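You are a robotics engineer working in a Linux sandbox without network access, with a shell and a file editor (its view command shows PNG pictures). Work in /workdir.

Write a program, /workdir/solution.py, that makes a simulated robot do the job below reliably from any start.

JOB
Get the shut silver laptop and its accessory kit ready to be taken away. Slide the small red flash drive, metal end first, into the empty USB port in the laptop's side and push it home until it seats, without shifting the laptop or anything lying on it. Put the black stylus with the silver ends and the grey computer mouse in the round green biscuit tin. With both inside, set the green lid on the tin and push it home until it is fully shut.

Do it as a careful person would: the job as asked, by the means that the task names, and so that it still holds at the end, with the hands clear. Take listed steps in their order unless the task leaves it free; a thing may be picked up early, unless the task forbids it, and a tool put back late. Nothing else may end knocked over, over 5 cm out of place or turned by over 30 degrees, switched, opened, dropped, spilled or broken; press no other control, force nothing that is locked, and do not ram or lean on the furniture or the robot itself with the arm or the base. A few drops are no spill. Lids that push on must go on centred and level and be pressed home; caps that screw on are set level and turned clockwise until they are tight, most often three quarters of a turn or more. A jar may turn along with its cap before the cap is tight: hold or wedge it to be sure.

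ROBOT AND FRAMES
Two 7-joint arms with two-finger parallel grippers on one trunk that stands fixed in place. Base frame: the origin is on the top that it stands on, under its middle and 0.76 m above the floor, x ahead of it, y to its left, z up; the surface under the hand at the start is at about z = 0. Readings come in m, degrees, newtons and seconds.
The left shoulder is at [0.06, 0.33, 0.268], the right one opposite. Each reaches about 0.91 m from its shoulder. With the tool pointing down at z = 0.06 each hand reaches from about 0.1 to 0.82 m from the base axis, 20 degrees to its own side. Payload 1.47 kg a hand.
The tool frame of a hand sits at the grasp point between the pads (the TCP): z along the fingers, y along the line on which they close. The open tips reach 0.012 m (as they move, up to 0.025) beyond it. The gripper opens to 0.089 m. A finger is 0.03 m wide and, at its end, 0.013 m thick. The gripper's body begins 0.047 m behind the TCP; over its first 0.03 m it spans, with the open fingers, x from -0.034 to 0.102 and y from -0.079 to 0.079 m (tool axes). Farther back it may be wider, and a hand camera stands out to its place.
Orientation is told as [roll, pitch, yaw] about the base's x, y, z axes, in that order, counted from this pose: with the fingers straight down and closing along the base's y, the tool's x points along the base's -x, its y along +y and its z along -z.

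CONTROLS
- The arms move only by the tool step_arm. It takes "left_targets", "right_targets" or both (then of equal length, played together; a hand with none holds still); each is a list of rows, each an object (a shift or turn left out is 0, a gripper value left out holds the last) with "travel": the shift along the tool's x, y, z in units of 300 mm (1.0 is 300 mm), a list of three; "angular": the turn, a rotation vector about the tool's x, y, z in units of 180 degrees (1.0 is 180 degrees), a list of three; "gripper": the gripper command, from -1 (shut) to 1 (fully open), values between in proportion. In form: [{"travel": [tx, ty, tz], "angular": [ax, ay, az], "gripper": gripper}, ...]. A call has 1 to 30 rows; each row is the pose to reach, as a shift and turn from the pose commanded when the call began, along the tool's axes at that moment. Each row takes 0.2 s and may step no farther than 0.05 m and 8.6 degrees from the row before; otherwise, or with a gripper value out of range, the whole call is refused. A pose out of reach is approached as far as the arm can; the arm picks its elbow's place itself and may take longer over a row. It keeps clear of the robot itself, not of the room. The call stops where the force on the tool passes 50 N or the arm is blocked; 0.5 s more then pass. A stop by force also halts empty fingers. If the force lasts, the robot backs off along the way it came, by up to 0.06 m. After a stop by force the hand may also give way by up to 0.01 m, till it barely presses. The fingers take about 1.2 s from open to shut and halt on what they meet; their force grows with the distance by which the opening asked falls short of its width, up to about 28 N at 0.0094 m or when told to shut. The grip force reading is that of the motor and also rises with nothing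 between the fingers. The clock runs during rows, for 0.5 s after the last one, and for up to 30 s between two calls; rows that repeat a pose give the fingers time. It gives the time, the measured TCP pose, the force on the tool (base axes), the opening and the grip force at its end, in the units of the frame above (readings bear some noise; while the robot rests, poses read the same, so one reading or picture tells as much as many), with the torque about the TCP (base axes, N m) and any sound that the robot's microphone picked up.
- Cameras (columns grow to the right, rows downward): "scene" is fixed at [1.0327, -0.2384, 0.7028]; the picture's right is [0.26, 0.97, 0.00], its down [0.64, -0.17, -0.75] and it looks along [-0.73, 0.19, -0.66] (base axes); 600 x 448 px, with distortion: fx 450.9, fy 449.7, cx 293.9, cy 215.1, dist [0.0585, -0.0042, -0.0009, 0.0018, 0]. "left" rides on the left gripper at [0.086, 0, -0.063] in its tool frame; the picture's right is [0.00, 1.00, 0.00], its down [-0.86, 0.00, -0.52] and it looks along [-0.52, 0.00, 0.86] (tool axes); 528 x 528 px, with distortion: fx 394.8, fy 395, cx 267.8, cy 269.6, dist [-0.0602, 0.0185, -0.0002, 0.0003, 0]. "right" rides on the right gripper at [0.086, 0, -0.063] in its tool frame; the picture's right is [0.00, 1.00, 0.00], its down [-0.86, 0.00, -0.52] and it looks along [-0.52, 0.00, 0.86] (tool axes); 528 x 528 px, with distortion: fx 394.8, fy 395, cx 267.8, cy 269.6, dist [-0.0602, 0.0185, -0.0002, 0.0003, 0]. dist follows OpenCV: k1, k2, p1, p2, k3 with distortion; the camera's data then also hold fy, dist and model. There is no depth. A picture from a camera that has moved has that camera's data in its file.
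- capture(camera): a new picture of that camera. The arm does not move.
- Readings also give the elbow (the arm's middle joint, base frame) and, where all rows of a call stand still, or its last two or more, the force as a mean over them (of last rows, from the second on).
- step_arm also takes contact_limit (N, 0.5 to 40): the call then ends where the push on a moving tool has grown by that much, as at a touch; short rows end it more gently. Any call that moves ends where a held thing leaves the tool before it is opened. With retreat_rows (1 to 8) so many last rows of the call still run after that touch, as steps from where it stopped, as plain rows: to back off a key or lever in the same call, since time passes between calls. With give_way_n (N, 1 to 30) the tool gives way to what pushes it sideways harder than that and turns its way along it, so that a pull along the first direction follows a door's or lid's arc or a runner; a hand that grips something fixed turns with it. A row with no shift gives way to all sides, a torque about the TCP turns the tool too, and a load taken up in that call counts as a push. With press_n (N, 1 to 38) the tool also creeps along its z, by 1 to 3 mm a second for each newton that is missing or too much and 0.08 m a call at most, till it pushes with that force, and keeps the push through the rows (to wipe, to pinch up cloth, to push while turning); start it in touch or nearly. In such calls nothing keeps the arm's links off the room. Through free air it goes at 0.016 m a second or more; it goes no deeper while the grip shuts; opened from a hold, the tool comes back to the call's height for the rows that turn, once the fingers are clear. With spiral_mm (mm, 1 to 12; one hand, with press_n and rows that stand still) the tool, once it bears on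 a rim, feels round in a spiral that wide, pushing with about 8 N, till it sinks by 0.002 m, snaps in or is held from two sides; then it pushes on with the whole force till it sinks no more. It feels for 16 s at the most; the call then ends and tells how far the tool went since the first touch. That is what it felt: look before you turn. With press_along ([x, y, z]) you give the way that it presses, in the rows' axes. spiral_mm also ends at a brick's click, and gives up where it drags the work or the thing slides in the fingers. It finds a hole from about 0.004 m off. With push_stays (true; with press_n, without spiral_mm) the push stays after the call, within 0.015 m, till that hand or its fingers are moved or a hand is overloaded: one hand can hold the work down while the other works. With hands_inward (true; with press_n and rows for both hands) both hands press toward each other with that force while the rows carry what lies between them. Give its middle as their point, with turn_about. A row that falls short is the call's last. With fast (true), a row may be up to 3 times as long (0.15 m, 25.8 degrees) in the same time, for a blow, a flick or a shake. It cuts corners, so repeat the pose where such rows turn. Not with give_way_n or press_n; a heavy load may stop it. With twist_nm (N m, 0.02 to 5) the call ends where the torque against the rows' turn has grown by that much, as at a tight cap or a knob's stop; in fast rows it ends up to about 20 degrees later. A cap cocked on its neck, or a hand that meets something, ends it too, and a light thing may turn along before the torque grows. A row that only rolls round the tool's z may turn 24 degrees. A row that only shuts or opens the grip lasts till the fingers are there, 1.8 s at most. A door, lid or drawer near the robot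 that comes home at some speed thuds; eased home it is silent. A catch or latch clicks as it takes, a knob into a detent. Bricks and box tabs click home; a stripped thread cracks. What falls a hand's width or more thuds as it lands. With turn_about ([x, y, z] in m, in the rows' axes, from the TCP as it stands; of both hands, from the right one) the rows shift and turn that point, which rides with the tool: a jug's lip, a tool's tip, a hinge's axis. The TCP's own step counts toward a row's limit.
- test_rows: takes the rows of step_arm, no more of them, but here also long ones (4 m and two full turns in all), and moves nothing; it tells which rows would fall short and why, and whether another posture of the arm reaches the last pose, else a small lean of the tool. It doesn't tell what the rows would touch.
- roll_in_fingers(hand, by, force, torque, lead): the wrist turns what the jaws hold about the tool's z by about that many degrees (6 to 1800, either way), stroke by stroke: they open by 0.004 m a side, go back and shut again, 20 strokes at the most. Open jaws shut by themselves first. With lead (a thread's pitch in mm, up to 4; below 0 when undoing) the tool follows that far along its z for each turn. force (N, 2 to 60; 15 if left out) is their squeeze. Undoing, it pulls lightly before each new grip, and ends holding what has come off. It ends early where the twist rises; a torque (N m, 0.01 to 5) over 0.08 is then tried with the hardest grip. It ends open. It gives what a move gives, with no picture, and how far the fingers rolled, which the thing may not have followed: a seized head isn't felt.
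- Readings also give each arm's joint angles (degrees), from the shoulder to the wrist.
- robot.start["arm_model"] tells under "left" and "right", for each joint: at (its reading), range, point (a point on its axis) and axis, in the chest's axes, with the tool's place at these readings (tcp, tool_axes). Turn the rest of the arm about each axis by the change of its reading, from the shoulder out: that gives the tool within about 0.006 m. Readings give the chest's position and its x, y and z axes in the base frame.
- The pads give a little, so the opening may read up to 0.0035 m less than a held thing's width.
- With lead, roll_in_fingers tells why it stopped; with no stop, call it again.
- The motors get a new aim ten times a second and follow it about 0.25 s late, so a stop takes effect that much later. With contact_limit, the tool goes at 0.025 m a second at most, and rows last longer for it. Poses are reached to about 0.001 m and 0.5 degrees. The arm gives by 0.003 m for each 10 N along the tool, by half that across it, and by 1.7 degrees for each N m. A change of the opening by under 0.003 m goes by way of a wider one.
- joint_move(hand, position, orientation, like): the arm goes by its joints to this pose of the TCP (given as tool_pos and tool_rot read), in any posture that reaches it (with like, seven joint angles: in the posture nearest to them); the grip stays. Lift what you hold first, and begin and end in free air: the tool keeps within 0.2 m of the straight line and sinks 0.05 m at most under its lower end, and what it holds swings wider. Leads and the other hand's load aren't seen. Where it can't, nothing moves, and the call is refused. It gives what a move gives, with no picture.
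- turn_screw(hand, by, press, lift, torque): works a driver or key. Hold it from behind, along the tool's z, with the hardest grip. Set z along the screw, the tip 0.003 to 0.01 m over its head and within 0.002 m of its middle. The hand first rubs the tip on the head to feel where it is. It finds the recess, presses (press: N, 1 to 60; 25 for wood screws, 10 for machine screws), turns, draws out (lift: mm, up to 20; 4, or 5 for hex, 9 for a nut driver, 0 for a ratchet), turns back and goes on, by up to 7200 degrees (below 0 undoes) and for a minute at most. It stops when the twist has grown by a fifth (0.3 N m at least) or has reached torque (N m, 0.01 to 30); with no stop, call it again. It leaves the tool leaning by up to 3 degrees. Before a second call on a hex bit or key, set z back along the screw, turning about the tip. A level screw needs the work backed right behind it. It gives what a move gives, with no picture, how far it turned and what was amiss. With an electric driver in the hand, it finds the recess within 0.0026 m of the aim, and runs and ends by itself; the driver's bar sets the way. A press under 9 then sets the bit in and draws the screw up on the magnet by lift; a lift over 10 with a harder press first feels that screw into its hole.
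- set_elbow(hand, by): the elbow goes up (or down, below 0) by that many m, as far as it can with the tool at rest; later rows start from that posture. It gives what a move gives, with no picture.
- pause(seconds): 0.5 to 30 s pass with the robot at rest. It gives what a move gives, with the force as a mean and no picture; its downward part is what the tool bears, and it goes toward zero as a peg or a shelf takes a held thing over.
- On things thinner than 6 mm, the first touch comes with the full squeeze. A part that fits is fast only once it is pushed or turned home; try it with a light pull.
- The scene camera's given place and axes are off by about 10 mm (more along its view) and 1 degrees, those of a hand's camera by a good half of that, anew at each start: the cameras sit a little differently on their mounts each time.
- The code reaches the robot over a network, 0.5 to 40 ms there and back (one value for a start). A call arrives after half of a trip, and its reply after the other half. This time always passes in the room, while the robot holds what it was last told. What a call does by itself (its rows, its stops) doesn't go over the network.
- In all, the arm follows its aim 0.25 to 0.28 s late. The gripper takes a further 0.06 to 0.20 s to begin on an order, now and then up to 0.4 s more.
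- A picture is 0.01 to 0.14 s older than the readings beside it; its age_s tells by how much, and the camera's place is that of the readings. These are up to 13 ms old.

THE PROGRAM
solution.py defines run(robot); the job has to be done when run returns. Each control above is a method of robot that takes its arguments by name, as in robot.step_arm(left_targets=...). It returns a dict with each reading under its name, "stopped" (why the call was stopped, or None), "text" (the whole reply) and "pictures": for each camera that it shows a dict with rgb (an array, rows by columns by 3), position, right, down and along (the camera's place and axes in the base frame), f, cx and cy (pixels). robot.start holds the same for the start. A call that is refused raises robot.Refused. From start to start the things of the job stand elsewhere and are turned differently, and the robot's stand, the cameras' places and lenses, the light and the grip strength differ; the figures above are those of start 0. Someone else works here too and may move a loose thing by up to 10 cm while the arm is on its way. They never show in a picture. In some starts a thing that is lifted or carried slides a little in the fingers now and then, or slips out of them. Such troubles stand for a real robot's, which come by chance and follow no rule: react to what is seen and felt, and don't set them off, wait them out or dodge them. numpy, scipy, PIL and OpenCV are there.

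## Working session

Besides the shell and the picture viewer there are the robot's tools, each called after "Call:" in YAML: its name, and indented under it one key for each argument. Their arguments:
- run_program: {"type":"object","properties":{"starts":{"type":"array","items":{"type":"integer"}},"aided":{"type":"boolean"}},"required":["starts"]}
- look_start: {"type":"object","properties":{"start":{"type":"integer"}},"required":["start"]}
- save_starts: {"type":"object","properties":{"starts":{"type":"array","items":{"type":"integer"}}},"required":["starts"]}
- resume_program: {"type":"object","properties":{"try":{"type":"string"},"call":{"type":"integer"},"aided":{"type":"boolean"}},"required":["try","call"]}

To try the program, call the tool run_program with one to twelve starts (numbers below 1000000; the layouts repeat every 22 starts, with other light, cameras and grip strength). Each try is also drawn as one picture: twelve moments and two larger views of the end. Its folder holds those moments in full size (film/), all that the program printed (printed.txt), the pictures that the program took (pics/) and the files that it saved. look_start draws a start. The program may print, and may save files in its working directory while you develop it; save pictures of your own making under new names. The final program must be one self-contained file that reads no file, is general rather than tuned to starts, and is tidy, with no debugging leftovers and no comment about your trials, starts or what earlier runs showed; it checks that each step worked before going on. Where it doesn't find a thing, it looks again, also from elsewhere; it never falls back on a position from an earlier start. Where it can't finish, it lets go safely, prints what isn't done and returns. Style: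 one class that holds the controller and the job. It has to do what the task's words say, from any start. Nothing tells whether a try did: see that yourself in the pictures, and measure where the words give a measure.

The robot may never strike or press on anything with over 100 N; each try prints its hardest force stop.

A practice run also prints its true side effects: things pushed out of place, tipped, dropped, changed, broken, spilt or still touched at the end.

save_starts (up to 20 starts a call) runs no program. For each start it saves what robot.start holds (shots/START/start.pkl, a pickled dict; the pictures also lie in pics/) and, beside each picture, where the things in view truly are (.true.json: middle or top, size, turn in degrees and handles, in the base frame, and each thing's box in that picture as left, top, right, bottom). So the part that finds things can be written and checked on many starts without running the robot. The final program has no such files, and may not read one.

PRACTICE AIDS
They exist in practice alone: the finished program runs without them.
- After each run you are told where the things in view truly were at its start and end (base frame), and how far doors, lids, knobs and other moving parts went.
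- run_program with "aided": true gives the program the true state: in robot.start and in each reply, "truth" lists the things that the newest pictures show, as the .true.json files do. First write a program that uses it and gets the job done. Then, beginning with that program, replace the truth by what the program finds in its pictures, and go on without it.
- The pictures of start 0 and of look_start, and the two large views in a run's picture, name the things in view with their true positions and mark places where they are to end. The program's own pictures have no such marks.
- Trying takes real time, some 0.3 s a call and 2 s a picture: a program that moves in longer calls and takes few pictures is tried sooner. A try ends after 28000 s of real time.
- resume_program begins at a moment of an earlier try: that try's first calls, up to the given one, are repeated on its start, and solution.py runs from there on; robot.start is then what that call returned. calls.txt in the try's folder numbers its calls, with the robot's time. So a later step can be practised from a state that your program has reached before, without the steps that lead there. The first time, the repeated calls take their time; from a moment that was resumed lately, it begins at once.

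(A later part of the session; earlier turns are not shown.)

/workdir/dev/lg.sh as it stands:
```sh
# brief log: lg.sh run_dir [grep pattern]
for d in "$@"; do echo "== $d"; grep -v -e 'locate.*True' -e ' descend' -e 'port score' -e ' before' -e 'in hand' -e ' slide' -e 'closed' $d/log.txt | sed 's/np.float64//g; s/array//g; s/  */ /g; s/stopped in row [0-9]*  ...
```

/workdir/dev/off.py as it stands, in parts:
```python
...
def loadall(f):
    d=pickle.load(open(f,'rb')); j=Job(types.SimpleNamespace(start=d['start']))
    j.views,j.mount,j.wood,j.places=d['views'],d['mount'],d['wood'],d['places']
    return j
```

```bash
cd /workdir && cat dev/d_job.py
```

```text
    # ---------------------------------------------------------------- taking things

    def hull(self, width, margin=0.0):
        """Points through the hand at an opening, in the tool frame."""
        spans = ([np.linspace(min(s) - margin, max(s) + margin, int(np.ptp(s) / 0.02) + 2) for s in box]
                 for box in self.gripper(width))
        return np.concatenate([list(product(*span)) for span in spans])

    def crowding(self, name, poses, width):
        """For each pose, how much of the hand lies where no view has shown the bare desk behind it."""
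        hull = self.hull(width, 0.003)
        points = np.array([pose[:3] + hull @ self.axes(pose).T for pose in poses])
        points[..., 2] = np.maximum(points[..., 2], 0.003)
        along, across, height = np.moveaxis((points - [*self.places[name][:2], 0]) @ self.flat(self.places[name][2]).T, -1, 0)
        free = (height > 0.18) | (self.outside(SHAPES[name], along, across) < 0.004 + 0.3 * height)
        for view in self.views:
            free |= self.tone(view, points, "wood") > 0.9
        return np.sum(~free * np.interp(height, (0.02, 0.06, 0.12), (3.0, 1.0, 0.1)), axis=1)

    def tin_gap(self, pose, hull):
        """The least distance between the tin's wall and points that ride with a pose."""
        points = pose[:3] + hull @ self.axes(pose).T
        radial = np.linalg.norm(points[:, :2] - self.places["tin"][:2], axis=1) - SHAPES["tin"].length
        return radial, points[:, 2] - SHAPES["tin"].high

    def grasp(self, name, style):
        """The pose that takes a thing, at its present place, in a style of (shift, turn, pitch, roll)."""
        hold, place = HOLDS[name], self.places[name]
        shift, turn, pitch, roll = style
        pose = np.array([0, 0, 0, (0 if name == "lid" else place[2]) + turn, pitch, roll], float)
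        sines = np.abs(np.sin(np.radians([pitch, roll])))
        height = hold.height + sines @ [0.015, hold.width / 2 + 0.013]
        inset = 0.01 if name in ("mouse", "lid") else 0.0
        axis = self.axes(pose)[:, 2]
        pose[:3] = self.spot(place, [shift, 0, height]) - axis * self.tip(hold.width) + axis * [1, 1, 0] * inset
        return pose

    def approach(self, name, hands, failed):
        """Hovers over the best grasp that a hand can go down to, and returns that hand and the grasp's style."""
        hold = HOLDS[name]
        styles = list(product(hold.shifts, hold.turns, hold.pitches, hold.rolls))
        poses = [self.grasp(name, style) for style in styles]
        hull, options = self.hull(hold.opening), []
        for style, pose, crowding in zip(styles, poses, self.crowding(name, poses, hold.opening)):
            radial, above = self.tin_gap(pose, hull)
            shift, turn, pitch, roll = style
            cost = (crowding / 12 + 5 * np.any((radial < 0.004) & (above < 0.004)) + 15 * abs(shift)
                    + abs(self.wrap(turn, 30 if name == "lid" else 180)) / 15 + abs(pitch - hold.pitches[0]) / 40 + abs(roll) / 12)
            options += [(cost + self.strain(hand, pose) + 0.5 * failed.count((hand, style)), hand, style, pose, crowding) for hand in hands]
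        for cost, hand, style, pose, crowding in sorted(options, key=lambda option: option[0])[:150]:
            self.park(HANDS[hand == "left"])
            if abs(self.width(hand) - hold.opening) > 0.003:
                self.rise(hand)
                self.grip(hand, hold.opening)
            if (self.reaches(hand, [pose], any_posture=True) and self.hover(hand, self.raised(pose, CRUISE))
                    and self.reaches(hand, [self.nearest(hand, pose)])):
                self.log('approach', name, hand, style, 'cost', round(cost, 2), 'crowd', round(crowding, 1), np.round(self.state[hand + "_joint angles"]))
                return hand, style
        raise RuntimeError(f"the {name} is out of reach")

    def holds(self, hand, name):
        return abs(self.width(hand) - HOLDS[name].width) < 0.002 + 0.12 * HOLDS[name].width

    def descend(self, hand, name, style):
        """Goes down to a grasp in two stages, looking after each; False if the thing is no longer where it was."""
        for last in (False, True):
            goal = self.grasp(name, style)
            arrived = self.lower(hand, goal) < 0.003 if last else self.move(hand, self.raised(goal, LOW))
            if not arrived or not self.locate(name, [self.look(hand)], self.places[name]):
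                return False
            shift = self.grasp(name, style) - goal
            self.log(' descend', name, last, 'shift', shift * [1000, 1000, 1000, 1, 1, 1])
            if np.linalg.norm(shift[:2]) > (0.005 if last else 0.015) or abs(self.wrap(shift[3])) > 12:
                return False
        return True

    def pick(self, name, hands=HANDS):
        """Finds a thing, takes it from the desk and returns the hand that holds it."""
        failed = []
        for _ in range(6):
            self.find(name)
            hand, style = self.approach(name, hands, failed)
            failed.append((hand, style))
            if self.descend(hand, name, style):
                self.grip(hand, 0.0)
                self.log(' closed', name, self.width(hand), self.pose(hand))
                if self.holds(hand, name):
                    return hand
                self.grip(hand, HOLDS[name].opening)
            self.rise(hand)
        raise RuntimeError(f"the {name} could not be picked up")

    def let_go(self, hand, room=0.014):
        """Opens the fingers a little and lifts the hand clear."""
        self.grip(hand, self.width(hand) + room)
        self.rise(hand)

    def abandon(self, hand, name, taken, back=True):
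        """Sets a thing down if it is still held, where it was taken or right under the hand, and notes its place."""
        if self.holds(hand, name):
            if back:
                self.carry(hand, [taken])
            self.lower(hand, self.raised(self.pose(hand), taken[2] - 0.001), 2.0)
        self.places[name] = np.r_[self.pose(hand)[:2], self.places[name][2] + self.pose(hand)[3] - taken[3]]
        self.let_go(hand)

    # ---------------------------------------------------------------- the flash drive

    def port_pose(self, port, gap, height=0.03):
        return np.r_[self.spot(port, [-gap, 0, height]), port[2], 0, 0]

    def find_port(self):
        """Looks along the laptop's sides, the one nearer the drive first; a port's yaw points into the laptop."""
        laptop = self.places["laptop"]
        sides = [np.r_[self.spot(laptop, [sign * SHAPES["laptop"].length, 0, 0])[:2], laptop[2] + 90 * (1 + sign)]
                 for sign in (1, -1)]
        sides.sort(key=lambda side: np.linalg.norm(side[:2] - self.places["drive"][:2]))
        for side, shift in product(sides, (0.0, -0.06, 0.06)):
            pose = np.r_[self.spot(side, [-0.05, shift, 0.115]), side[2], -20.0, 0]
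            for hand in sorted(HANDS, key=lambda h: self.strain(h, pose)):
                if self.hover(hand, self.raised(pose, CRUISE)) and self.reaches(hand, [self.nearest(hand, pose)]):
                    self.grip(hand, OPEN)
                    self.move(hand, self.raised(pose, CARRY))
                    self.move(hand, pose, contact_limit=3.0)
                    port = self.port_in(self.look(hand), side, SHAPES["laptop"].width - 0.01)
                    self.log('port', port)
                    if port is not None:
                        return port
                    break
        raise RuntimeError("no empty port was found")

    def drive_in_hand(self, view, line):
        """Where the red body begins and ends along a line (start, way) that is given in the tool frame."""
        steps = np.arange(-0.04, 0.04, 0.0002)
        local = line[0] + steps[:, None, None] * line[1] + np.linspace(-0.003, 0.003, 7)[:, None] * [0, 1, 0]
        red = np.nan_to_num(self.tone(view, view["pose"][:3] + local @ self.axes(view["pose"]).T, "red")).mean(axis=1)
        inside = steps[red > 0.5]
        return np.array([inside[0], inside[-1]]) if len(inside) > 50 else np.full(2, np.nan)

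    def plug_in(self):
        port = self.find_port()
        seat = self.port_pose(port, 0.033)
        for hand in HANDS:
            self.park(hand)
        hands = [h for h in HANDS if self.polar(h, seat)[0] < 0.72 and self.reaches(h, [seat], any_posture=True)]
        if not any(self.insert(self.pick("drive", hands), port) for _ in range(6)):
            raise RuntimeError("the drive would not seat in the port")

    def insert(self, hand, port):
        """Takes the drive that has just been gripped to the port and pushes it home; lets go in any case."""
        taken, drive = self.pose(hand), self.places["drive"]
        axes = self.axes(taken)
        line = (self.spot(drive, [0, 0, 0.007]) - taken[:3]) @ axes * [1, 0, 1], -np.eye(3)[0]
        ends = self.drive_in_hand(self.look(hand), line)
        nose = SHAPES["drive"].length + PLUG_LENGTH - line[0][0]
        height = taken[2] + PORT_HEIGHT - 0.0035
        self.log('in hand', line[0], ends, nose)

        def before(gap):
            return self.port_pose(port, nose + gap, height) + [0, 0, 0, 0, taken[4], 0]

        near = np.linalg.norm(taken[:2] - before(0.016)[:2]) < 0.04 and abs(self.wrap(taken[3] - port[2])) < 20
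        ready = (self.carry(hand, [before(0.016)], height + 0.005 if near else CARRY) is not None
                 and self.holds(hand, "drive") and self.lower(hand, before(0.016)) < 0.002)
        if ready:
            view = self.look(hand)
            slide = self.drive_in_hand(view, line) - ends
            seen = self.port_in(view, port, 0.005)
            self.log('at port: slide', slide * 1000, 'port', seen, port, self.pose(hand))
            port = port if seen is None else seen
            ready = np.abs(slide).max() < 0.0012
        if ready:
            self.move(hand, before(0.0025), 0.003, contact_limit=3.0)
            self.log(' before', self.pose(hand), before(0.0025))
            self.state = self.robot.step_arm(**{hand + "_targets": [{}] * 5}, press_n=7.0,
                                             press_along=[-1.0, 0.0, 0.0], spiral_mm=3.0)
            depth = (self.pose(hand) - before(0.0))[:3] @ self.flat(port[2])[0]
            self.log(' pressed', depth, self.pose(hand), self.state.get("heard"), str(self.state["stopped"])[:70], [(k, v) for k, v in self.state.items() if 'went' in k or k == hand + '_mean force'])
            slide = self.drive_in_hand(self.look(hand), line) - ends
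            self.log(' slide', slide * 1000)
            if depth > PLUG_LENGTH - (0.004 if "snap" in str(self.state.get("heard")) else 0.0015):
                self.grip(hand, 0.026)
                self.move(hand, before(0.01))
                self.look(hand)
                self.rise(hand)
                return True
            self.move(hand, before(0.016), 0.004)
        self.abandon(hand, "drive", taken, back=False)
        return False

    # ---------------------------------------------------------------- the tin

    def berths(self, hand, name, taken, body):
        """Poses that lay what is held on the tin's floor with room for the hand, the best first."""
        tin = self.places["tin"]
        hull = np.r_[self.hull(self.width(hand) + 0.012), body]
        fits = []
        for along, across, roll in product(np.arange(-0.03, 0.031, 0.005), np.arange(-0.055, 0.056, 0.005),
                                           (0, 12, -12) if name == "stylus" else (0,)):
            pose = np.r_[tin[:2] + [along, across], taken[2] + TIN_FLOOR + abs(roll) * 0.0003, 0, taken[4], taken[5] + roll]
            radial, above = self.tin_gap(pose, hull)
            room = np.maximum(-radial, above).min()
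            fits.append((100 * max(0.012 - room, 0) + abs(roll) / 100, pose, room))
        least = min(fit[0] for fit in fits)
        fits = [fit for fit in fits if fit[0] < least + 0.6]
        options = []
        for yaw in taken[3] + np.arange(0.0, 360.0, 15.0):
            choices = []
            for cost, pose, room in fits:
                goal = np.r_[self.spot([*tin[:2], yaw], [*(pose[:2] - tin[:2]), pose[2]]), yaw, pose[4:]]
                choices.append((cost + self.clash(name, goal, body), goal, room))
            cost, goal, room = min(choices, key=lambda choice: choice[0])
            turn = abs(self.twist(hand, goal) - self.twist(hand, taken))
            options.append((cost + self.strain(hand, goal) + turn / 500, goal, room))
        options.sort(key=lambda option: option[0])
        self.log('berth', name, round(options[0][0], 2), options[0][1], round(options[0][2], 4))
        return [option[1] for option in options]

    def clash(self, name, goal, body):
        """The cost of laying a thing where it takes the other's room: the stylus belongs at the wall."""
        points = (goal[:3] + body @ self.axes(goal).T - [*self.places["tin"][:2], 0]) * [1, 1, 0]
        if name == "stylus":
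            return -25 * np.linalg.norm(points, axis=1).min()
        along, across, _ = ((self.packed - points.mean(axis=0)) @ self.flat(goal[3]).T).T
        return 80 * max(0.02 - self.outside(SHAPES[name], along, across).min(), 0)

    def lay_in(self, hand, name, taken):
        """Carries what is held to the tin, makes sure where the tin is, and lowers it to the floor."""
        body = (self.spot(self.places[name], self.outline(SHAPES[name], 24)[0]) - taken[:3]) @ self.axes(taken)
        for _ in range(3):
            tin = self.places["tin"]
            goal = self.carry(hand, self.berths(hand, name, taken, body))
            if goal is None or not self.holds(hand, name):
                return False
            if not any(self.move(hand, self.raised(goal, height)) and self.locate("tin", [self.look(hand)], tin)
                       for height in (CARRY, CRUISE)):
                return False
            if np.linalg.norm(self.places["tin"][:2] - tin[:2]) < 0.004:
                self.move(hand, self.raised(goal, LOW))
                left = self.lower(hand, self.raised(goal, goal[2] - 0.001), 2.0)
                self.log(' lowered', left, self.width(hand), goal)
                if left < 0.025 or not self.holds(hand, name):
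                    self.packed = (goal[:3] + body @ self.axes(goal).T - [*tin[:2], 0]) * [1, 1, 0]
                    self.let_go(hand, 0.012)
                    self.look(hand)
                    return True
        return False

    def stow(self, name):
        for _ in range(5):
            hand = self.pick(name)
            taken = self.pose(hand)
            if self.lay_in(hand, name, taken):
                return
            self.abandon(hand, name, taken)
            self.find("tin")
        raise RuntimeError(f"the {name} could not be put in the tin")

    def lid_pose(self, yaw, centre, tilt):
        """The pose at which the held lid sits level and fully home on the tin."""
        pose = np.array([0, 0, 0, yaw, tilt, 0], float)
        pose[:3] = [*self.places["tin"][:2], SHAPES["lid"].high + LID_RISE] - self.axes(pose) @ (centre * [1, 0, 1])
        return pose

    def press_lid(self, hand, taken):
        """Carries the lid that has just been gripped to the tin and presses it home; True once it is shut."""
        centre = ([*self.places["lid"][:2], SHAPES["lid"].high] - taken[:3]) @ self.axes(taken)
        tilt = taken[4]
        first = self.lid_in_hand(self.look(hand), centre, tilt)
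        self.log('lid ref', centre, tilt, first)
        goals = [self.lid_pose(yaw, centre, tilt) for yaw in taken[3] + np.arange(0.0, 360.0, 15.0)]
        goals.sort(key=lambda goal: self.strain(hand, goal) + abs(self.wrap(goal[3] - taken[3])) / 300)
        goal = self.carry(hand, goals)
        for spiral in (4.0, 9.0):
            if goal is None or not self.move(hand, self.raised(goal, goal[2] + 0.03)) or not self.holds(hand, "lid"):
                return False
            now = self.lid_in_hand(self.look(hand), centre, tilt)
            self.log('lid now', now)
            if first and now:
                goal = self.lid_pose(goal[3], centre + now[0] - first[0], tilt + now[1] - first[1])
            self.move(hand, self.raised(goal, goal[2] + 0.02), 0.003, contact_limit=3.0)
            self.move(hand, goal, 0.002, contact_limit=3.0)
            left = self.pose(hand)[2] - goal[2]
            self.log('lid lowered', left, self.pose(hand), goal, self.state[hand + '_ft_force'])
            options = {"spiral_mm": spiral} if left > 0.008 else {}
            self.state = self.robot.step_arm(**{hand + "_targets": [{}] * 10}, press_n=14.0,
                                             press_along=(-UP @ self.axes(goal)).tolist(), **options)
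            self.log(' pressed', self.pose(hand) - self.nearest(hand, goal), self.state.get("heard"), str(self.state["stopped"])[:70], [(k, v) for k, v in self.state.items() if 'went' in k or k == hand + '_mean force'])
            if self.pose(hand)[2] - goal[2] < (0.003 if "snap" in str(self.state.get("heard")) else 0.001):
                return True
        return False

    def shut_tin(self):
        for _ in range(4):
            self.find("tin")
            hand = self.pick("lid")
            taken = self.pose(hand)
            if self.press_lid(hand, taken):
                return self.let_go(hand, 0.02)
            self.abandon(hand, "lid", taken)
        raise RuntimeError("the lid would not shut")

    def run(self):
        views = self.survey()
        self.calibrate()
        for name in SHAPES:
            if not self.locate(name, views):
                self.find(name)
        self.plug_in()
        self.stow("stylus")
        self.stow("mouse")
        self.shut_tin()
```

```bash
cd /workdir && sh dev/lg.sh runs/017_start51 runs/017_start53 | cut -c1-200; grep -h 'slide' runs/017_start*/log.txt | sed 's/np.float64//g; s/  */ /g' | cut -c1-150 | head -70
```

```text
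== runs/017_start51
[94] port [ 0.602 0.0452 94.9818]
[115] approach drive right (-0.013, 0, 0, 0) cost 0.38 crowd 0.0 [ 38. -7. -1. 117. -0. 69. -144.]
[150] stop right [ 0.6069 -0.013 0.0264 95.3 0.1 0.2 ] TOUCH
[170] approach drive left (-0.013, 0, 0, 0) cost 0.48 crowd 0.0 [ 30. 38. 2. 56. -1. 86. -52.]
[195] pressed 0.0112 [ 0.6055 0.0118 0.0322 95. 1.3 -0.5 ] snap it sank and bears again, or is held from [('left_mean force', [0.71, -4.42, 0.05]), ('the left tool went since the first touch', [0.0004
[214] approach stylus right (0, 0, 12, 0) cost 0.12 crowd 0.0 [ 22. -1. 4. 113. -12. 64. 71.]
[228] berth stylus -0.64 [ 0.2537 0.0443 0.0372 186. 11.9 -12. ] 0.0113
[239] stop right [ 0.2537 0.0436 0.0947 -174.1 11.9 -11.8 ] TOUCH
[239] lowered 0.0585 0.0091 [ 0.2537 0.0443 0.0372 186. 11.9 -12. ]
[239] berth stylus -0.64 [ 0.2535 0.044 0.0372 186. 11.9 -12. ] 0.0113
[251] lowered -0.0003 0.0091 [ 0.2535 0.044 0.0372 186. 11.9 -12. ]
[271] swing refused left [ 0.0199 -0.1988 0.27 157.8042 12. 0. ] it found no way there; nothing moved
[274] approach mouse left (0, 0, 25, 0) cost 1.4 crowd 10.9 [ 90. 7. 14. 105. -29. 67. 93.]
[287] berth mouse 1.06 [ 0.2579 0.1036 0.035 216.8 24.8 -0. ] 0.0074
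[301] stop left [ 0.2579 0.1036 0.0347 -143.4 25.1 -0.2 ] TOUCH
[301] lowered 0.0006 0.0631 [ 0.2579 0.1036 0.035 216.8 24.8 -0. ]
[317] swing refused right [ 0.2194 0.3136 0.3 256.0924 24. 0. ] it found no way there; nothing moved
[317] swing refused right [ 0.2518 0.317 0.3 296.0924 24. 0. ] it found no way there; nothing moved
[317] swing refused right [ 0.1923 0.3317 0.3 216.0924 24. 0. ] it found no way there; nothing moved
[339] approach lid left (0, 180, -12, 0) cost 0.56 crowd 0.0 [ -8. -52. 1. 148. -1. 95. -8.]
[349] locate lid False [ 0.2312 0.3602 -0. ]
[354] swing refused right [ 0.2197 0.314 0.3 256.0709 24. 0. ] it found no way there; nothing moved
[366] swing refused right [ 0.2315 0.3569 0.27 300. 12. 0. ] it found no way there; nothing moved
[372] approach lid left (0, 210, -12, 0) cost 0.62 crowd 0.0 [-18. -52. 2. 149. 5. 95. 13.]
[385] lid ref [0.0034 0.0008 0.0316] -12.2000 (([0.0037, 0.0017, 0.0317]), (-12.0946))
[391] lid now None
[392] stop left [ 0.2438 0.0803 0.1483 -149.7 -12.1 0.1 ] TOUCH
[394] stop left [ 0.2426 0.0801 0.1395 -149.3 -12. -0.1 ] TOUCH
[394] lid lowered 0.0214 [ 0.2426 0.0801 0.1395 -149.3 -12. -0.1 ] [ 0.2428 0.0794 0.1181 -149.6 -12.2 0. ] [-1.2, 0.6, -1.6]
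[397] pressed [ 0.0006 -0.0016 0.0112 0.8 -0.4 2. ] snap the held thing left the tool; the comma [('left_mean force', [-1.4, 0.23, 4.6]), ('the left tool went since the first touch', [0.0005, -0.0014,
[412] locate tin False [0.2399 0.0777 0. ]
[419] locate tin False [0.2399 0.0777 0. ]
[476] locate tin False [0.2399 0.0777 0. ]
Traceback (most recent call last):
 File "solution.py", line 874, in run
 job.run()
 ~~~~~~~^^
 File "solution.py", line 862, in run
 self.shut_tin()
 ~~~~~~~~~~~~~^^
 File "solution.py", line 845, in shut_tin
 self.find("tin")
 ~~~~~~~~~^^^^^^^
 File "solution.py", line 549, in find
 raise RuntimeError(f"the {name} was not found")
RuntimeError: the tin was not found
== runs/017_start53
[94] port [ 0.602 -0.0056 94.9197]
[114] approach drive right (-0.013, 0, 0, 0) cost 0.43 crowd 0.7 [ 42. -12. -11. 123. -2. 69. -147.]
[148] stop right [ 0.6061 -0.0649 0.027 94.9 0.1 0. ] TOUCH
[164] approach drive right (-0.013, 0, 0, 0) cost 0.56 crowd 0.7 [ 27. 27. -2. 74. 1. 79. 110.]
[183] stop right [ 0.6065 -0.0651 0.0267 95. 0.1 -0.1 ] TOUCH
[202] approach drive left (-0.013, 0, 0, 0) cost 0.56 crowd 0.7 [ 34. 55. 6. 27. -5. 98. -48.]
[222] stop left [ 0.6057 -0.0668 0.0261 94.7 -0.2 -0.1 ] TOUCH
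[240] approach drive right (-0.013, 0, 0, 0) cost 0.56 crowd 0.7 [ 25. 27. 0. 74. -0. 79. 111.]
[259] stop right [ 0.6088 -0.0635 0.0265 95. 0. 0.1 ] TOUCH
[276] approach drive left (-0.013, 0, 0, 0) cost 0.56 crowd 0.6 [ 34. 54. 5. 30. -4. 96. -48.]
[296] stop left [ 0.6072 -0.0644 0.0281 94.8 0. -0.2 ] TOUCH
[315] approach drive right (-0.013, 0, 0, 0) cost 0.56 crowd 0.7 [ 25. 27. 0. 74. -0. 79. 111.]
[325] stop right [ 0.6088 -0.0663 0.025 94.9 0. 0.1 ] TOUCH
[334] stop right [ 0.6051 -0.0657 0.0254 94.9 0.1 0.1 ] TOUCH
Traceback (most recent call last):
 File "solution.py", line 874, in run
 job.run()
 ~~~~~~~^^
 File "solution.py", line 859, in run
 self.plug_in()
 ~~~~~~~~~~~~^^
 File "solution.py", line 697, in plug_in
 raise RuntimeError("the drive would not seat in the port")
RuntimeError: the drive would not seat in the port
[136] at port: slide [ 2.6 -2.2] port None [ 0.6509 -0.2045 94.9815] [ 0.6569 -0.2637 0.0313 94.9 0. 0.1 ]
[169] at port: slide [2.4 0.2] port None [ 0.6509 -0.2045 94.9815] [ 0.6564 -0.2654 0.0331 94.8 0.1 0. ]
[207] at port: slide [2.8 0.4] port None [ 0.6509 -0.2045 94.9815] [ 0.6552 -0.2662 0.0319 95. -0.3 0.1 ]
[241] at port: slide [2.4 0.2] port None [ 0.6509 -0.2045 94.9815] [ 0.6556 -0.2631 0.0325 94.8 -0.1 -0.1 ]
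[275] at port: slide [ 1.2 -0.6] port None [ 0.6509 -0.2045 94.9815] [ 0.6563 -0.2654 0.0327 95. 0.1 0.1 ]
[283] slide [1.2 0.4]
[145] at port: slide [-5.2 -2.6] port [ 0.6528 0.0949 95.1055] [ 0.6521 0.0963 95.1055] [ 0.6576 0.0351 0.0313 95.1 -0.5 -0.3 ]
[181] at port: slide [-0.8 0.2] port [ 0.6518 0.0965 95.1055] [ 0.6521 0.0963 95.1055] [ 0.6574 0.0351 0.0323 95.4 0.4 -0.4 ]
[191] slide [0.2 1. ]
[146] at port: slide [-4. -1.] port [ 0.6523 -0.0056 95.0173] [ 0.6525 -0.0054 95.0173] [ 0.6572 -0.0645 0.0317 95. -0.3 0.2 ]
[180] at port: slide [-2.2 0.6] port [ 0.6527 -0.0056 95.0173] [ 0.6525 -0.0054 95.0173] [ 0.6588 -0.0641 0.0332 95. -0.2 0.2 ]
[214] at port: slide [-1.2 0. ] port [ 0.6526 -0.006 95.0173] [ 0.6525 -0.0054 95.0173] [ 0.658 -0.0638 0.0318 95. -0.2 -0.3 ]
[220] slide [-1. 7.]
[148] at port: slide [-3.4 -0.4] port [ 0.602 0.0449 94.9818] [ 0.602 0.0452 94.9818] [ 0.6069 -0.0129 0.031 95.3 0.1 0.2 ]
[189] at port: slide [-1. 0.] port [ 0.6019 0.0462 94.9818] [ 0.602 0.0452 94.9818] [ 0.607 -0.0171 0.0318 95.2 -0.1 0.2 ]
[196] slide [-1.2 0.8]
[147] at port: slide [-2.6 -2.8] port None [ 0.602 -0.0056 94.9197] [ 0.606 -0.0649 0.0297 94.9 0.1 0. ]
[181] at port: slide [-1. 15.2] port None [ 0.602 -0.0056 94.9197] [ 0.607 -0.0662 0.0326 95. 0.1 -0.1 ]
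[220] at port: slide [-1.6 -0.6] port [ 0.6022 -0.0044 94.9197] [ 0.602 -0.0056 94.9197] [ 0.6062 -0.0662 0.0316 94.7 -0.2 -0.1 ]
[258] at port: slide [-1. 18.] port [ 0.6024 -0.0052 94.9197] [ 0.602 -0.0056 94.9197] [ 0.608 -0.0625 0.0337 95. 0. 0.1 ]
[294] at port: slide [2.6 0.8] port [ 0.6024 -0.0035 94.9197] [ 0.602 -0.0056 94.9197] [ 0.6074 -0.0632 0.0339 94.8 0. -0.2 ]
[333] at port: slide [-1.4 0.4] port None [ 0.602 -0.0056 94.9197] [ 0.6066 -0.0664 0.0311 94.9 0.1 0.1 ]
[139] at port: slide [-0.6 0.2] port None [ 0.6524 0.1966 94.8924] [ 0.6578 0.1359 0.0323 95. -0.1 0. ]
[145] slide [-2.2 2.4]
[142] at port: slide [0.8 0.6] port [ 0.6025 0.1466 95.0878] [ 0.6027 0.1466 95.0878] [ 0.6085 0.0843 0.0327 95.1 0.2 0.2 ]
[150] slide [1. 2.6]
[147] at port: slide [-0.8 -1.4] port [ 0.6532 -0.006 95.0193] [ 0.6522 -0.0054 95.0193] [ 0.6597 -0.0624 0.0302 95. -0.2 0.3 ]
[182] at port: slide [0.6 0. ] port [ 0.6523 -0.0061 95.0193] [ 0.6522 -0.0054 95.0193] [ 0.6568 -0.0653 0.0297 94.7 -0.4 0.1 ]
[190] slide [1.2 6. ]
```

```bash
cd /workdir && ls runs/017_start53/ runs/017_start53/pics | head -90 | tr '\n' ' '; cat dev/mont.py; cd dev; python3 - <<'E'
from off import *
j=loadall('../runs/017_start53/all.pkl')
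for i,v in enumerate(j.views): print(i,v['hand'],np.round(v['pose'],3),round(v['width'],4))
E
```

```text
runs/017_start53/: all.pkl calls.txt film film.png log.txt pics printed.txt solution.py  runs/017_start53/pics: 000_left.json 000_left.png 000_right.json 000_right.png 000_scene.json 000_scene.png 005_right.json 005_right.png 008_right.json 008_right.png 012_right.json 012_right.png 015_right.json 015_right.png 019_right.json 019_right.png 022_right.json 022_right.png 026_right.json 026_right.png 031_left.json 031_left.png 034_left.json 034_left.png 038_left.json 038_left.png 041_left.json 041_left.png 045_left.json 045_left.png 048_left.json 048_left.png 052_left.json 052_left.png 061_right.json 061_right.png 069_left.json 069_left.png 079_right.json 079_right.png 084_right.json 084_right.png 087_right.json 087_right.png 096_right.json 096_right.png 104_right.json 104_right.png 112_right.json 112_right.png 117_right.json 117_right.png 120_right.json 120_right.png 126_right.json 126_right.png 134_right.json 134_right.png 143_left.json 143_left.png 148_left.json 148_left.png 151_left.json 151_left.png 156_left.json 156_left.png 164_right.json 164_right.png 172_right.json 172_right.png 177_right.json 177_right.png 180_right.json 180_right.png 185_right.json 185_right.png 193_right.json 193_right.png 201_left.json import sys,cv2,numpy as np
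out=sys.argv[1]; cols=int(sys.argv[2]); sc=float(sys.argv[3]); fs=sys.argv[4:]
ims=[]
for f in fs:
    im=cv2.imread(f); im=cv2.resize(im,None,fx=sc,fy=sc,interpolation=cv2.INTER_AREA if sc<1 else cv2.INTER_CUBIC)
    p=f.split('/')
    cv2.putText(im,(p[1] if len(p)>2 else '')+' '+p[-1][:-4],(4,16),0,0.5,(0,255,255),1); ims.append(im)
H=max(i.shape[0] for i in ims); W=max(i.shape[1] for i in ims)
ims=[cv2.copyMakeBorder(i,0,H-i.shape[0],0,W-i.shape[1],0) for i in ims]
while len(ims)%cols: ims.append(np.zeros_like(ims[0]))
cv2.imwrite(out,np.vstack([np.hstack(ims[i:i+cols]) for i in range(0,len(ims),cols)]))
0 right [ 0.4  -0.25  0.3  85.1  10.1  -0.3 ] 0.0889
1 right [  0.33  -0.13   0.34 179.9    0.2    0.  ] 0.0889
2 right [  0.6   -0.12   0.34 170.    20.    -0.1 ] 0.0889
3 right [   0.42   -0.26    0.27 -180.     10.1   -17.9 ] 0.0889
4 right [  0.42  -0.24   0.27 -95.     0.1   15.  ] 0.0889
5 right [   0.6    -0.42    0.36 -169.9    20.     -0.1 ] 0.0889
6 right [  0.38  -0.52   0.34 179.9    4.9    0.1 ] 0.0889
7 left [  0.4    0.25   0.3  -84.9    9.9    0.3 ] 0.0888
8 left [  0.33   0.13   0.34 179.9    0.     0.  ] 0.0888
9 left [   0.6     0.12    0.34 -170.     20.      0.2 ] 0.0888
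10 left [   0.42    0.26    0.27 -180.     10.1    18.  ] 0.0888
11 left [  0.42   0.24   0.27  95.1    0.   -15.1 ] 0.0888
12 left [  0.6    0.42   0.36 170.    20.    -0.2 ] 0.0888
13 left [   0.38    0.52    0.34 -179.9     5.2    -0.1 ] 0.0888
14 right [  0.52  -0.06   0.12  94.9  -20.     0.  ] 0.0889
15 left [  0.4   -0.09   0.3  129.5   24.    -0.1 ] 0.0888
16 right [ 0.42 -0.12  0.14 -0.1   0.1   0.1 ] 0.0317
17 right [ 0.42 -0.12  0.03  0.4   0.1   0.1 ] 0.0317
18 right [ 0.42 -0.12  0.03  0.4   0.1   0.1 ] 0.0152
19 right [ 0.61 -0.07  0.03 94.9   0.1   0.  ] 0.0146
20 right [   0.56   -0.09    0.3  -154.2    24.1     0.2 ] 0.0885
21 right [ 0.61 -0.07  0.14 95.2   0.    0.  ] 0.0321
22 right [ 0.61 -0.07  0.03 94.7   0.   -0.1 ] 0.0321
23 right [ 0.61 -0.07  0.03 95.    0.1  -0.1 ] 0.0151
24 right [ 0.61 -0.07  0.03 95.    0.1  -0.1 ] 0.0151
25 right [   0.56   -0.09    0.3  -154.2    24.1     0.1 ] 0.0888
26 left [ 0.61 -0.06  0.14 94.7   0.1   0.2 ] 0.0319
27 left [ 0.6  -0.06  0.03 95.2   0.1   0.2 ] 0.0319
28 left [ 0.6  -0.06  0.03 95.2  -0.2  -0.2 ] 0.0153
29 left [ 0.61 -0.07  0.03 94.7  -0.2  -0.1 ] 0.0153
30 right [   0.56   -0.09    0.3  -154.4    24.1     0.  ] 0.0888
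31 right [ 0.6  -0.07  0.14 94.5   0.1   0.1 ] 0.0318
32 right [ 0.6  -0.07  0.03 94.5   0.    0.1 ] 0.0318
33 right [ 0.6  -0.07  0.03 94.5   0.    0.1 ] 0.0148
34 right [ 0.61 -0.06  0.03 95.    0.    0.1 ] 0.0148
35 right [   0.57   -0.08    0.3  -154.     24.1    -0.2 ] 0.0889
36 left [ 0.61 -0.07  0.15 95.3   0.2  -0.3 ] 0.0293
37 left [ 0.61 -0.06  0.03 95.3   0.2   0.  ] 0.0293
38 left [ 0.61 -0.06  0.03 95.3   0.2   0.  ] 0.0154
39 left [ 0.61 -0.06  0.03 94.8   0.   -0.2 ] 0.0154
40 right [   0.56   -0.09    0.3  -154.2    23.8     0.1 ] 0.0889
41 right [ 0.61 -0.07  0.14 95.4   0.1   0.1 ] 0.0316
42 right [ 0.61 -0.07  0.03 94.9   0.1   0.1 ] 0.0316
43 right [ 0.61 -0.07  0.03 94.9   0.    0.1 ] 0.015
44 right [ 0.61 -0.07  0.03 94.9   0.1   0.1 ] 0.015
45 right [   0.55   -0.02    0.42 -180.     15.2     0.1 ] 0.0887
```

```bash
cd /workdir/dev; cat > vw.py <<'E'
import sys,cv2,numpy as np
from off import *
def sheet(views,cols=4,crop=None,sc=1.0,labels=None,out='m.png'):
    ims=[]
    for k,v in enumerate(views):
        im=v['rgb'][...,::-1].copy() if isinstance(v,dict) else v
        if crop: im=im[crop[1]:crop[3],crop[0]:crop[2]]
        im=cv2.resize(im,None,fx=sc,fy=sc,interpolation=cv2.INTER_AREA if sc<1 else cv2.INTER_CUBIC)
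        cv2.putText(im,str(labels[k] if labels else k),(4,16),0,0.5,(0,255,255),1); ims.append(im)
    while len(ims)%cols: ims.append(np.zeros_like(ims[0]))
    cv2.imwrite(out,np.vstack([np.hstack(ims[i:i+cols]) for i in range(0,len(ims),cols)]))
E
python3 - <<'E'
from vw import *
j=loadall('../runs/017_start53/all.pkl')
ix=[17,18,19,23,24,28,29,34]
sheet([j.views[i] for i in ix],4,(130,150,400,528),1.4,ix)
E
```

```text
(no output)
```

View /workdir/dev/m.png

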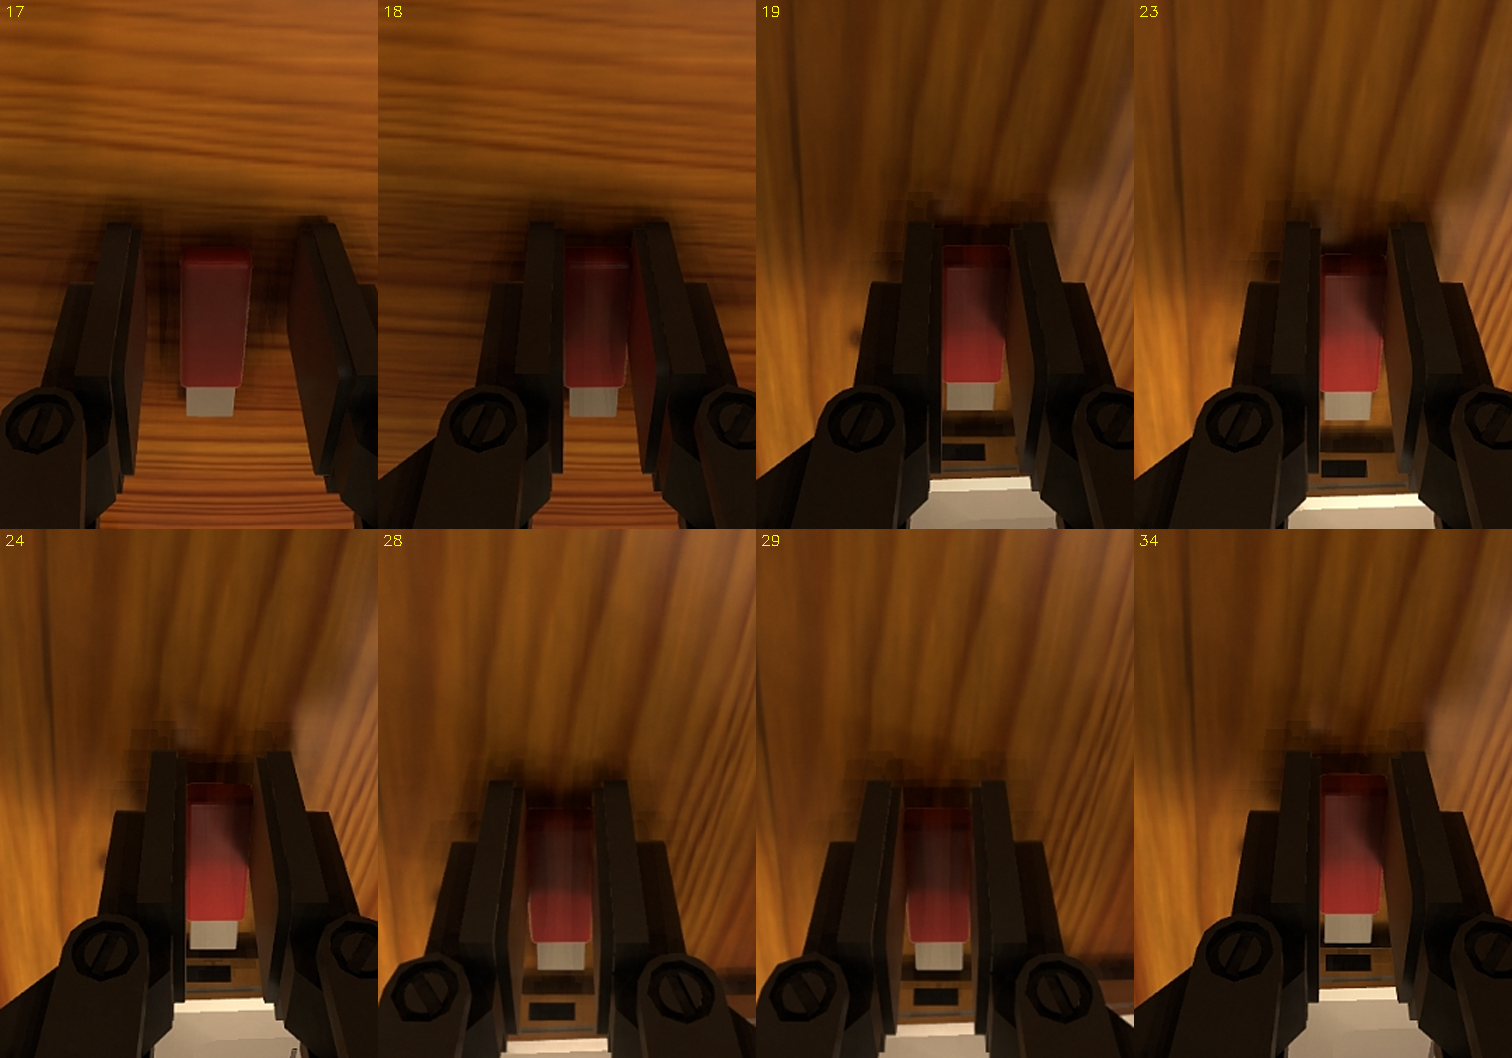

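```bash
cd /workdir/dev; python3 - <<'E'
from vw import *
j=loadall('../runs/017_start51/all.pkl')
ix=[i for i,v in enumerate(j.views) if 0.015<v['width']<0.05 and i>30]
for i in ix: v=j.views[i]; print(i,v['hand'],np.round(v['pose'],3),round(v['width'],4))
ix=ix[-6:]; ix+= [ix[-1]+1,ix[-1]+2]
sheet([j.views[i] for i in ix],4,None,0.75,ix)
E
cd ..; sh dev/lg.sh runs/017_start57 runs/017_start61 runs/017_start64 | grep -v -e File -e '\^\^' -e 'job.run' -e 'self\.' | cut -c1-170
```

```text
32 right [   0.25    0.04    0.27 -174.     12.1   -12.2 ] 0.021
40 left [  0.23   0.36   0.15 179.7  -11.8   -0.1 ] 0.0455
41 left [   0.23    0.36    0.05 -179.8   -12.     -0.1 ] 0.0455
43 left [   0.23    0.36    0.14 -150.3   -12.1    -0.1 ] 0.0455
44 left [   0.23    0.36    0.05 -149.6   -12.1     0.4 ] 0.0455
45 left [   0.23    0.36    0.05 -149.6   -12.2     0.5 ] 0.0208
46 left [   0.24    0.08    0.15 -149.7   -12.     -0.1 ] 0.0215
== runs/017_start57
[90] port [ 0.6524 0.1966 94.8924]
[112] approach drive left (-0.013, 0, 0, 0) cost 0.42 crowd 0.0 [ -1. 0. 33. 110. -0. 70. -148.]
[144] pressed 0.0108 [ 0.6548 0.1626 0.0329 94.6 0.2 0.1 ] snap it sank and bears again, or is held from [('left_mean force', [0.88, -2.62, -0.56]), ('the left tool went 
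[169] approach stylus right (0, 0, 12, 0) cost 0.16 crowd 0.0 [ 75. -13. -7. 122. 6. 80. -144.]
[183] berth stylus -0.32 [ 0.31 0.239 0.0357 345.1 12. -12. ] 0.0127
[197] lowered 0.0005 0.0096 [ 0.31 0.239 0.0357 345.1 12. -12. ]
[216] swing refused left [ 0.1528 -0.2036 0.27 30.4706 12. 0. ] it found no way there; nothing moved
[216] swing refused left [ 0.1632 -0.1975 0.27 30.4706 12. 0. ] it found no way there; nothing moved
[216] swing refused left [ 0.1425 -0.2097 0.27 30.4706 12. 0. ] it found no way there; nothing moved
[216] swing refused left [ 0.1549 -0.2024 0.27 30.4706 25. 0. ] it found no way there; nothing moved
[216] swing refused left [ 0.1509 -0.2048 0.27 210.4706 0. 0. ] it found no way there; nothing moved
[227] approach mouse right (0, 0, 25, 0) cost 0.66 crowd 0.0 [ 61. -44. -12. 145. 1. 102. -157.]
[238] locate mouse False [ 0.1511 -0.2054 29.9234] 0.31/0.52
[256] approach mouse left (0, 0, 12, 0) cost 0.21 crowd 1.0 [ 71. -2. 13. 113. 13. 66. -80.]
[269] berth mouse 1.62 [ 0.3187 0.1972 0.0333 154.2 11.9 -0.2 ] 0.0118
[284] stop left [ 0.3188 0.1968 0.035 154.4 11.8 -0.3 ] TOUCH
[284] lowered 0.0027 0.063 [ 0.3187 0.1972 0.0333 154.2 11.9 -0.2 ]
[292] swing refused right [ 0.2871 0.1658 0.3 245.3933 24. 0. ] it found no way there; nothing moved
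[316] approach lid left (0, 210, 0, 0) cost 0.15 crowd 0.0 [-12. -42. -20. 143. -14. 77. 5.]
[326] locate lid False [0.2804 0.5101 0.0001]
[340] approach lid left (0, 240, 0, 0) cost 0.16 crowd 0.0 [-65. -42. 20. 143. 13. 77. 7.]
[350] locate lid False [ 0.2806 0.5101 -0.0001]
[365] approach lid left (0, 180, 0, 0) cost 0.18 crowd 0.0 [-10. -42. -22. 143. -15. 78. -24.]
[375] locate lid False [ 0.2802 0.51 -0.0001]
[390] approach lid left (0, 270, 0, 0) cost 0.19 crowd 0.0 [-70. -43. 23. 143. 16. 78. 34.]
[400] locate lid False [0.2804 0.5105 0. ]
[415] approach lid left (0, 150, 0, 0) cost 0.21 crowd 0.0 [-13. -42. -20. 143. -14. 77. -55.]
[425] locate lid False [0.28 0.5098 0.0001]
[439] approach lid left (0, 300, 0, 0) cost 0.22 crowd 0.0 [-52. -39. 10. 143. 6. 76. 74.]
[449] locate lid False [ 0.28 0.5106 -0.0001]
Traceback (most recent call last):
RuntimeError: the lid could not be picked up
== runs/017_start61
[95] port [ 0.6027 0.1466 95.0878]
[114] approach drive left (-0.013, 0, 0, 0) cost 0.4 crowd 0.0 [ 20. -2. 20. 112. 0. 70. -140.]
[149] pressed 0.0110 [ 0.6051 0.1113 0.0321 94.7 0.4 0.1 ] snap it sank and bears again, or is held from [('left_mean force', [1.69, -5.13, -0.82]), ('the left tool went 
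[170] approach stylus right (0, 180, 12, 0) cost 0.05 crowd 0.0 [ 9. -2. 20. 116. 4. 55. -16.]
[184] berth stylus -0.58 [ 0.209 0.0064 0.036 -107. 12. -11.9 ] 0.0112
[198] lowered -0.0003 0.0093 [ 0.209 0.0064 0.036 -107. 12. -11.9 ]
[218] approach mouse left (0.012, 0, 12, 0) cost 0.55 crowd 3.5 [ 76. -2. 10. 115. 9. 58. -40.]
[229] locate mouse False [ 0.0585 -0.187 57.6448]
[238] swing refused left [ 0.1548 -0.2058 0.27 49.3354 12. 0. ] it found no way there; nothing moved
[238] swing refused left [ 0.1485 -0.2131 0.27 49.3354 25. 0. ] it found no way there; nothing moved
[238] swing refused left [ 0.1563 -0.204 0.27 49.3354 25. 0. ] it found no way there; nothing moved
[238] swing refused left [ 0.1548 -0.2058 0.27 229.3354 -12. 0. ] it found no way there; nothing moved
[238] swing refused left [ 0.147 -0.2149 0.27 229.3354 -12. 0. ] it found no way there; nothing moved
[238] swing refused left [ 0.1641 -0.1979 0.27 49.3354 12. -10. ] it found no way there; nothing moved
[238] swing refused left [ 0.1611 -0.1984 0.27 229.3354 0. 0. ] it found no way there; nothing moved
[238] swing refused left [ 0.1626 -0.1967 0.27 49.3354 12. 0. ] it found no way there; nothing moved
[238] swing refused left [ 0.1552 -0.2062 0.27 34.3354 12. 0. ] it found no way there; nothing moved
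[238] swing refused left [ 0.1543 -0.2054 0.27 64.3354 12. 0. ] it found no way there; nothing moved
[238] swing refused left [ 0.1562 -0.207 0.27 49.3354 12. -10. ] it found no way there; nothing moved
[244] approach mouse left (0.012, 180, -12, 0) cost 1.42 crowd 4.9 [ 76. 6. -0. 105. 11. 63. 120.]
[254] locate mouse False [ 0.152 -0.2083 49.5457] 0.46/0.54 0.62/0.52
[267] swing refused left [ 0.1547 -0.2056 0.27 46.72 12. 0. ] it found no way there; nothing moved
[267] swing refused left [ 0.1481 -0.2126 0.27 46.72 25. 0. ] it found no way there; nothing moved
[267] swing refused left [ 0.1563 -0.2039 0.27 46.72 25. 0. ] it found no way there; nothing moved
[267] swing refused left [ 0.1614 -0.1985 0.27 226.72 0. 0. ] it found no way there; nothing moved
[267] swing refused left [ 0.1465 -0.2143 0.27 226.72 -12. 0. ] it found no way there; nothing moved
[267] swing refused left [ 0.1547 -0.2056 0.27 226.72 -12. 0. ] it found no way there; nothing moved
[267] swing refused left [ 0.1533 -0.2043 0.27 46.72 12. 10. ] it found no way there; nothing moved
[267] swing refused left [ 0.1629 -0.1968 0.27 46.72 12. 0. ] it found no way there; nothing moved
[267] swing refused left [ 0.1542 -0.2052 0.27 61.72 12. 0. ] it found no way there; nothing moved
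[267] swing refused left [ 0.1551 -0.206 0.27 31.72 12. 0. ] it found no way there; nothing moved
[267] swing refused left [ 0.1643 -0.1982 0.27 46.72 12. -10. ] it found no way there; nothing moved
[267] swing refused left [ 0.1577 -0.2052 0.27 46.72 25. -10. ] it found no way there; nothing moved
[267] swing refused left [ 0.1624 -0.1965 0.27 61.72 12. 0. ] it found no way there; nothing moved
[267] swing refused left [ 0.1517 -0.2059 0.27 226.72 0. -10. ] it found no way there; nothing moved
[280] approach mouse right (-0.012, 0, 25, 0) cost 1.37 crowd 0.6 [ 74. -47. -17. 145. -5. 105. -162.]
[293] berth mouse 1.24 [ 0.1703 0.0376 0.0342 256. 25. 0. ] 0.0067
[309] lowered 0.0035 0.0632 [ 0.1703 0.0376 0.0342 256. 25. 0. ]
[319] swing refused right [ 0.2208 0.4133 0.3 257.7949 24. 0. ] it found no way there; nothing moved
[336] approach lid left (0, 210, -12, 0) cost 0.46 crowd 0.0 [-21. -43. -11. 144. -7. 91. 2.]
[346] locate lid False [0.2308 0.4605 0.0001]
[350] swing refused right [ 0.2207 0.4139 0.3 257.81 24. 0. ] it found no way there; nothing moved
[363] approach lid left (0, 240, -12, 0) cost 0.48 crowd 0.0 [-59. -44. 12. 144. 11. 91. 8.]
[372] locate lid False [ 0.2306 0.4607 -0.0001] 0.44/0.45
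[376] swing refused right [ 0.2206 0.4142 0.3 257.8252 24. 0. ] it found no way there; nothing moved
[390] approach lid left (0, 180, -12, 0) cost 0.5 crowd 0.0 [-15. -45. -11. 145. -12. 91. -21.]
[399] locate lid False [0.2309 0.4603 0.0001]
[404] swing refused right [ 0.2208 0.4138 0.3 257.8012 24. 0. ] it found no way there; nothing moved
[417] approach lid left (0, 270, -12, 0) cost 0.53 crowd 0.0 [-55. -46. 6. 146. 12. 89. 37.]
[427] locate lid False [ 0.2301 0.4607 -0.0001]
[431] swing refused right [ 0.2201 0.4141 0.3 257.8575 24. 0. ] it found no way there; nothing moved
[445] approach lid left (0, 210, 0, 0) cost 0.53 crowd 0.0 [-36. -55. -1. 151. -1. 84. -6.]
[454] locate lid False [0.2306 0.4607 0. ]
[459] swing refused right [ 0.2206 0.4141 0.3 257.8227 24. 0. ] it found no way there; nothing moved
[471] approach lid left (0, 240, 0, 0) cost 0.54 crowd 0.0 [-36. -56. -1. 152. -1. 83. 23.]
[481] locate lid False [ 0.2304 0.4608 -0.0001]
Traceback (most recent call last):
RuntimeError: the lid could not be picked up
== runs/017_start64
[94] port [ 0.6522 -0.0054 95.0193]
[114] approach drive right (-0.013, 0, 0, 0) cost 0.47 crowd 0.8 [ 28. -4. -0. 114. -0. 70. -152.]
[125] stop right [ 0.4674 -0.1221 0.0248 -0.1 -0.1 -0.1 ] TOUCH
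[164] approach drive right (-0.013, 0, 0, 0) cost 0.56 crowd 0.1 [ 25. 42. -2. 51. 1. 87. 108.]
[189] pressed 0.0119 [ 0.6553 -0.0378 0.0318 94.9 1.2 -0.1 ] snap it sank and bears again, or is held fro [('right_mean force', [0.06, -5.05, -0.26]), ('the right tool we
[208] swing refused left [ 0.186 -0.2178 0.27 61.4919 12. 0. ] it found no way there; nothing moved
[208] swing refused left [ 0.1886 -0.2131 0.27 61.4919 25. 0. ] it found no way there; nothing moved
[208] swing refused left [ 0.1955 -0.2003 0.27 61.4919 12. 0. ] it found no way there; nothing moved
[216] approach stylus right (0, 0, 12, 0) cost 0.69 crowd 0.9 [ 20. -57. 17. 150. 8. 96. 147.]
[227] stop right [ 0.1875 -0.2192 0.0279 61.5 11.9 -0.5 ] TOUCH
[230] berth stylus -0.58 [ 0.1314 0.004 0.0355 106.5 11.8 -12.5 ] 0.0118
[245] lowered 0.0002 0.0094 [ 0.1314 0.004 0.0355 106.5 11.8 -12.5 ]
[260] approach mouse right (0, 0, 12, 0) cost 0.11 crowd 0.0 [ 19. -14. -0. 126. -13. 68. 89.]
[273] berth mouse 1.15 [ 0.1748 0.0182 0.0326 113.8 12. 0. ] 0.0081
[288] stop right [ 0.1772 0.0192 0.0325 113.8 12. 0.1 ] TOUCH
[288] lowered 0.0008 0.0632 [ 0.1748 0.0182 0.0326 113.8 12. 0. ]
[321] approach lid right (0, 240, 0, 0) cost 0.27 crowd 0.0 [ 68. 56. 13. 25. -11. 99. 14.]
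[331] locate lid False [ 0.2805 0.3098 -0.0001]
[343] approach lid right (0, 270, 0, 0) cost 0.28 crowd 0.0 [ 68. 56. 13. 26. -10. 98. -16.]
[353] locate lid False [ 0.2802 0.3099 -0. ]
[366] approach lid right (0, 210, 0, 0) cost 0.3 crowd 0.0 [69. 56. 10. 25. -8. 99. 43.]
[376] locate lid False [ 0.2807 0.3093 -0. ]
[388] approach lid right (0, 300, 0, 0) cost 0.31 crowd 0.0 [ 67. 56. 15. 25. -13. 99. -46.]
[398] locate lid False [ 0.28 0.3096 -0. ]
[411] approach lid right (0, 180, 0, 0) cost 0.33 crowd 0.0 [72. 56. -4. 25. 3. 99. 70.]
[421] locate lid False [0.2808 0.3091 0. ]
[433] approach lid right (0, 330, 0, 0) cost 0.34 crowd 0.0 [ 73. 56. -7. 26. 6. 98. -80.]
[443] locate lid False [0.2796 0.3095 0. ]
[445] stop right [ 0.2783 0.3088 0.1692 -29.9 -0.1 -0.2 ] None None time: 445.1
left_tool_pos: [0.1205, 0.7703, 0.3405]
left_tool_rot: [-0.1, 0.0, -95.0]
left_ft_force: [0.0, -0.1, -0.9]
left_torque: [0.02, -0.03, 0.02]
left_grip_width: 0.0887
left_grip_force: 0.2
lef
Traceback (most recent call last):
RuntimeError: the lid could not be picked up
[446] stop right [ 0.2781 0.3089 0.1703 -30. -0.1 -0.1 ] None None time: 445.9
left_tool_pos: [0.1205, 0.7704, 0.3405]
left_tool_rot: [-0.1, 0.0, -95.0]
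left_ft_force: [0.6, 0.1, -0.2]
left_torque: [0.01, -0.02, -0.03]
left_grip_width: 0.0887
left_grip_force: 0.0
lef
```

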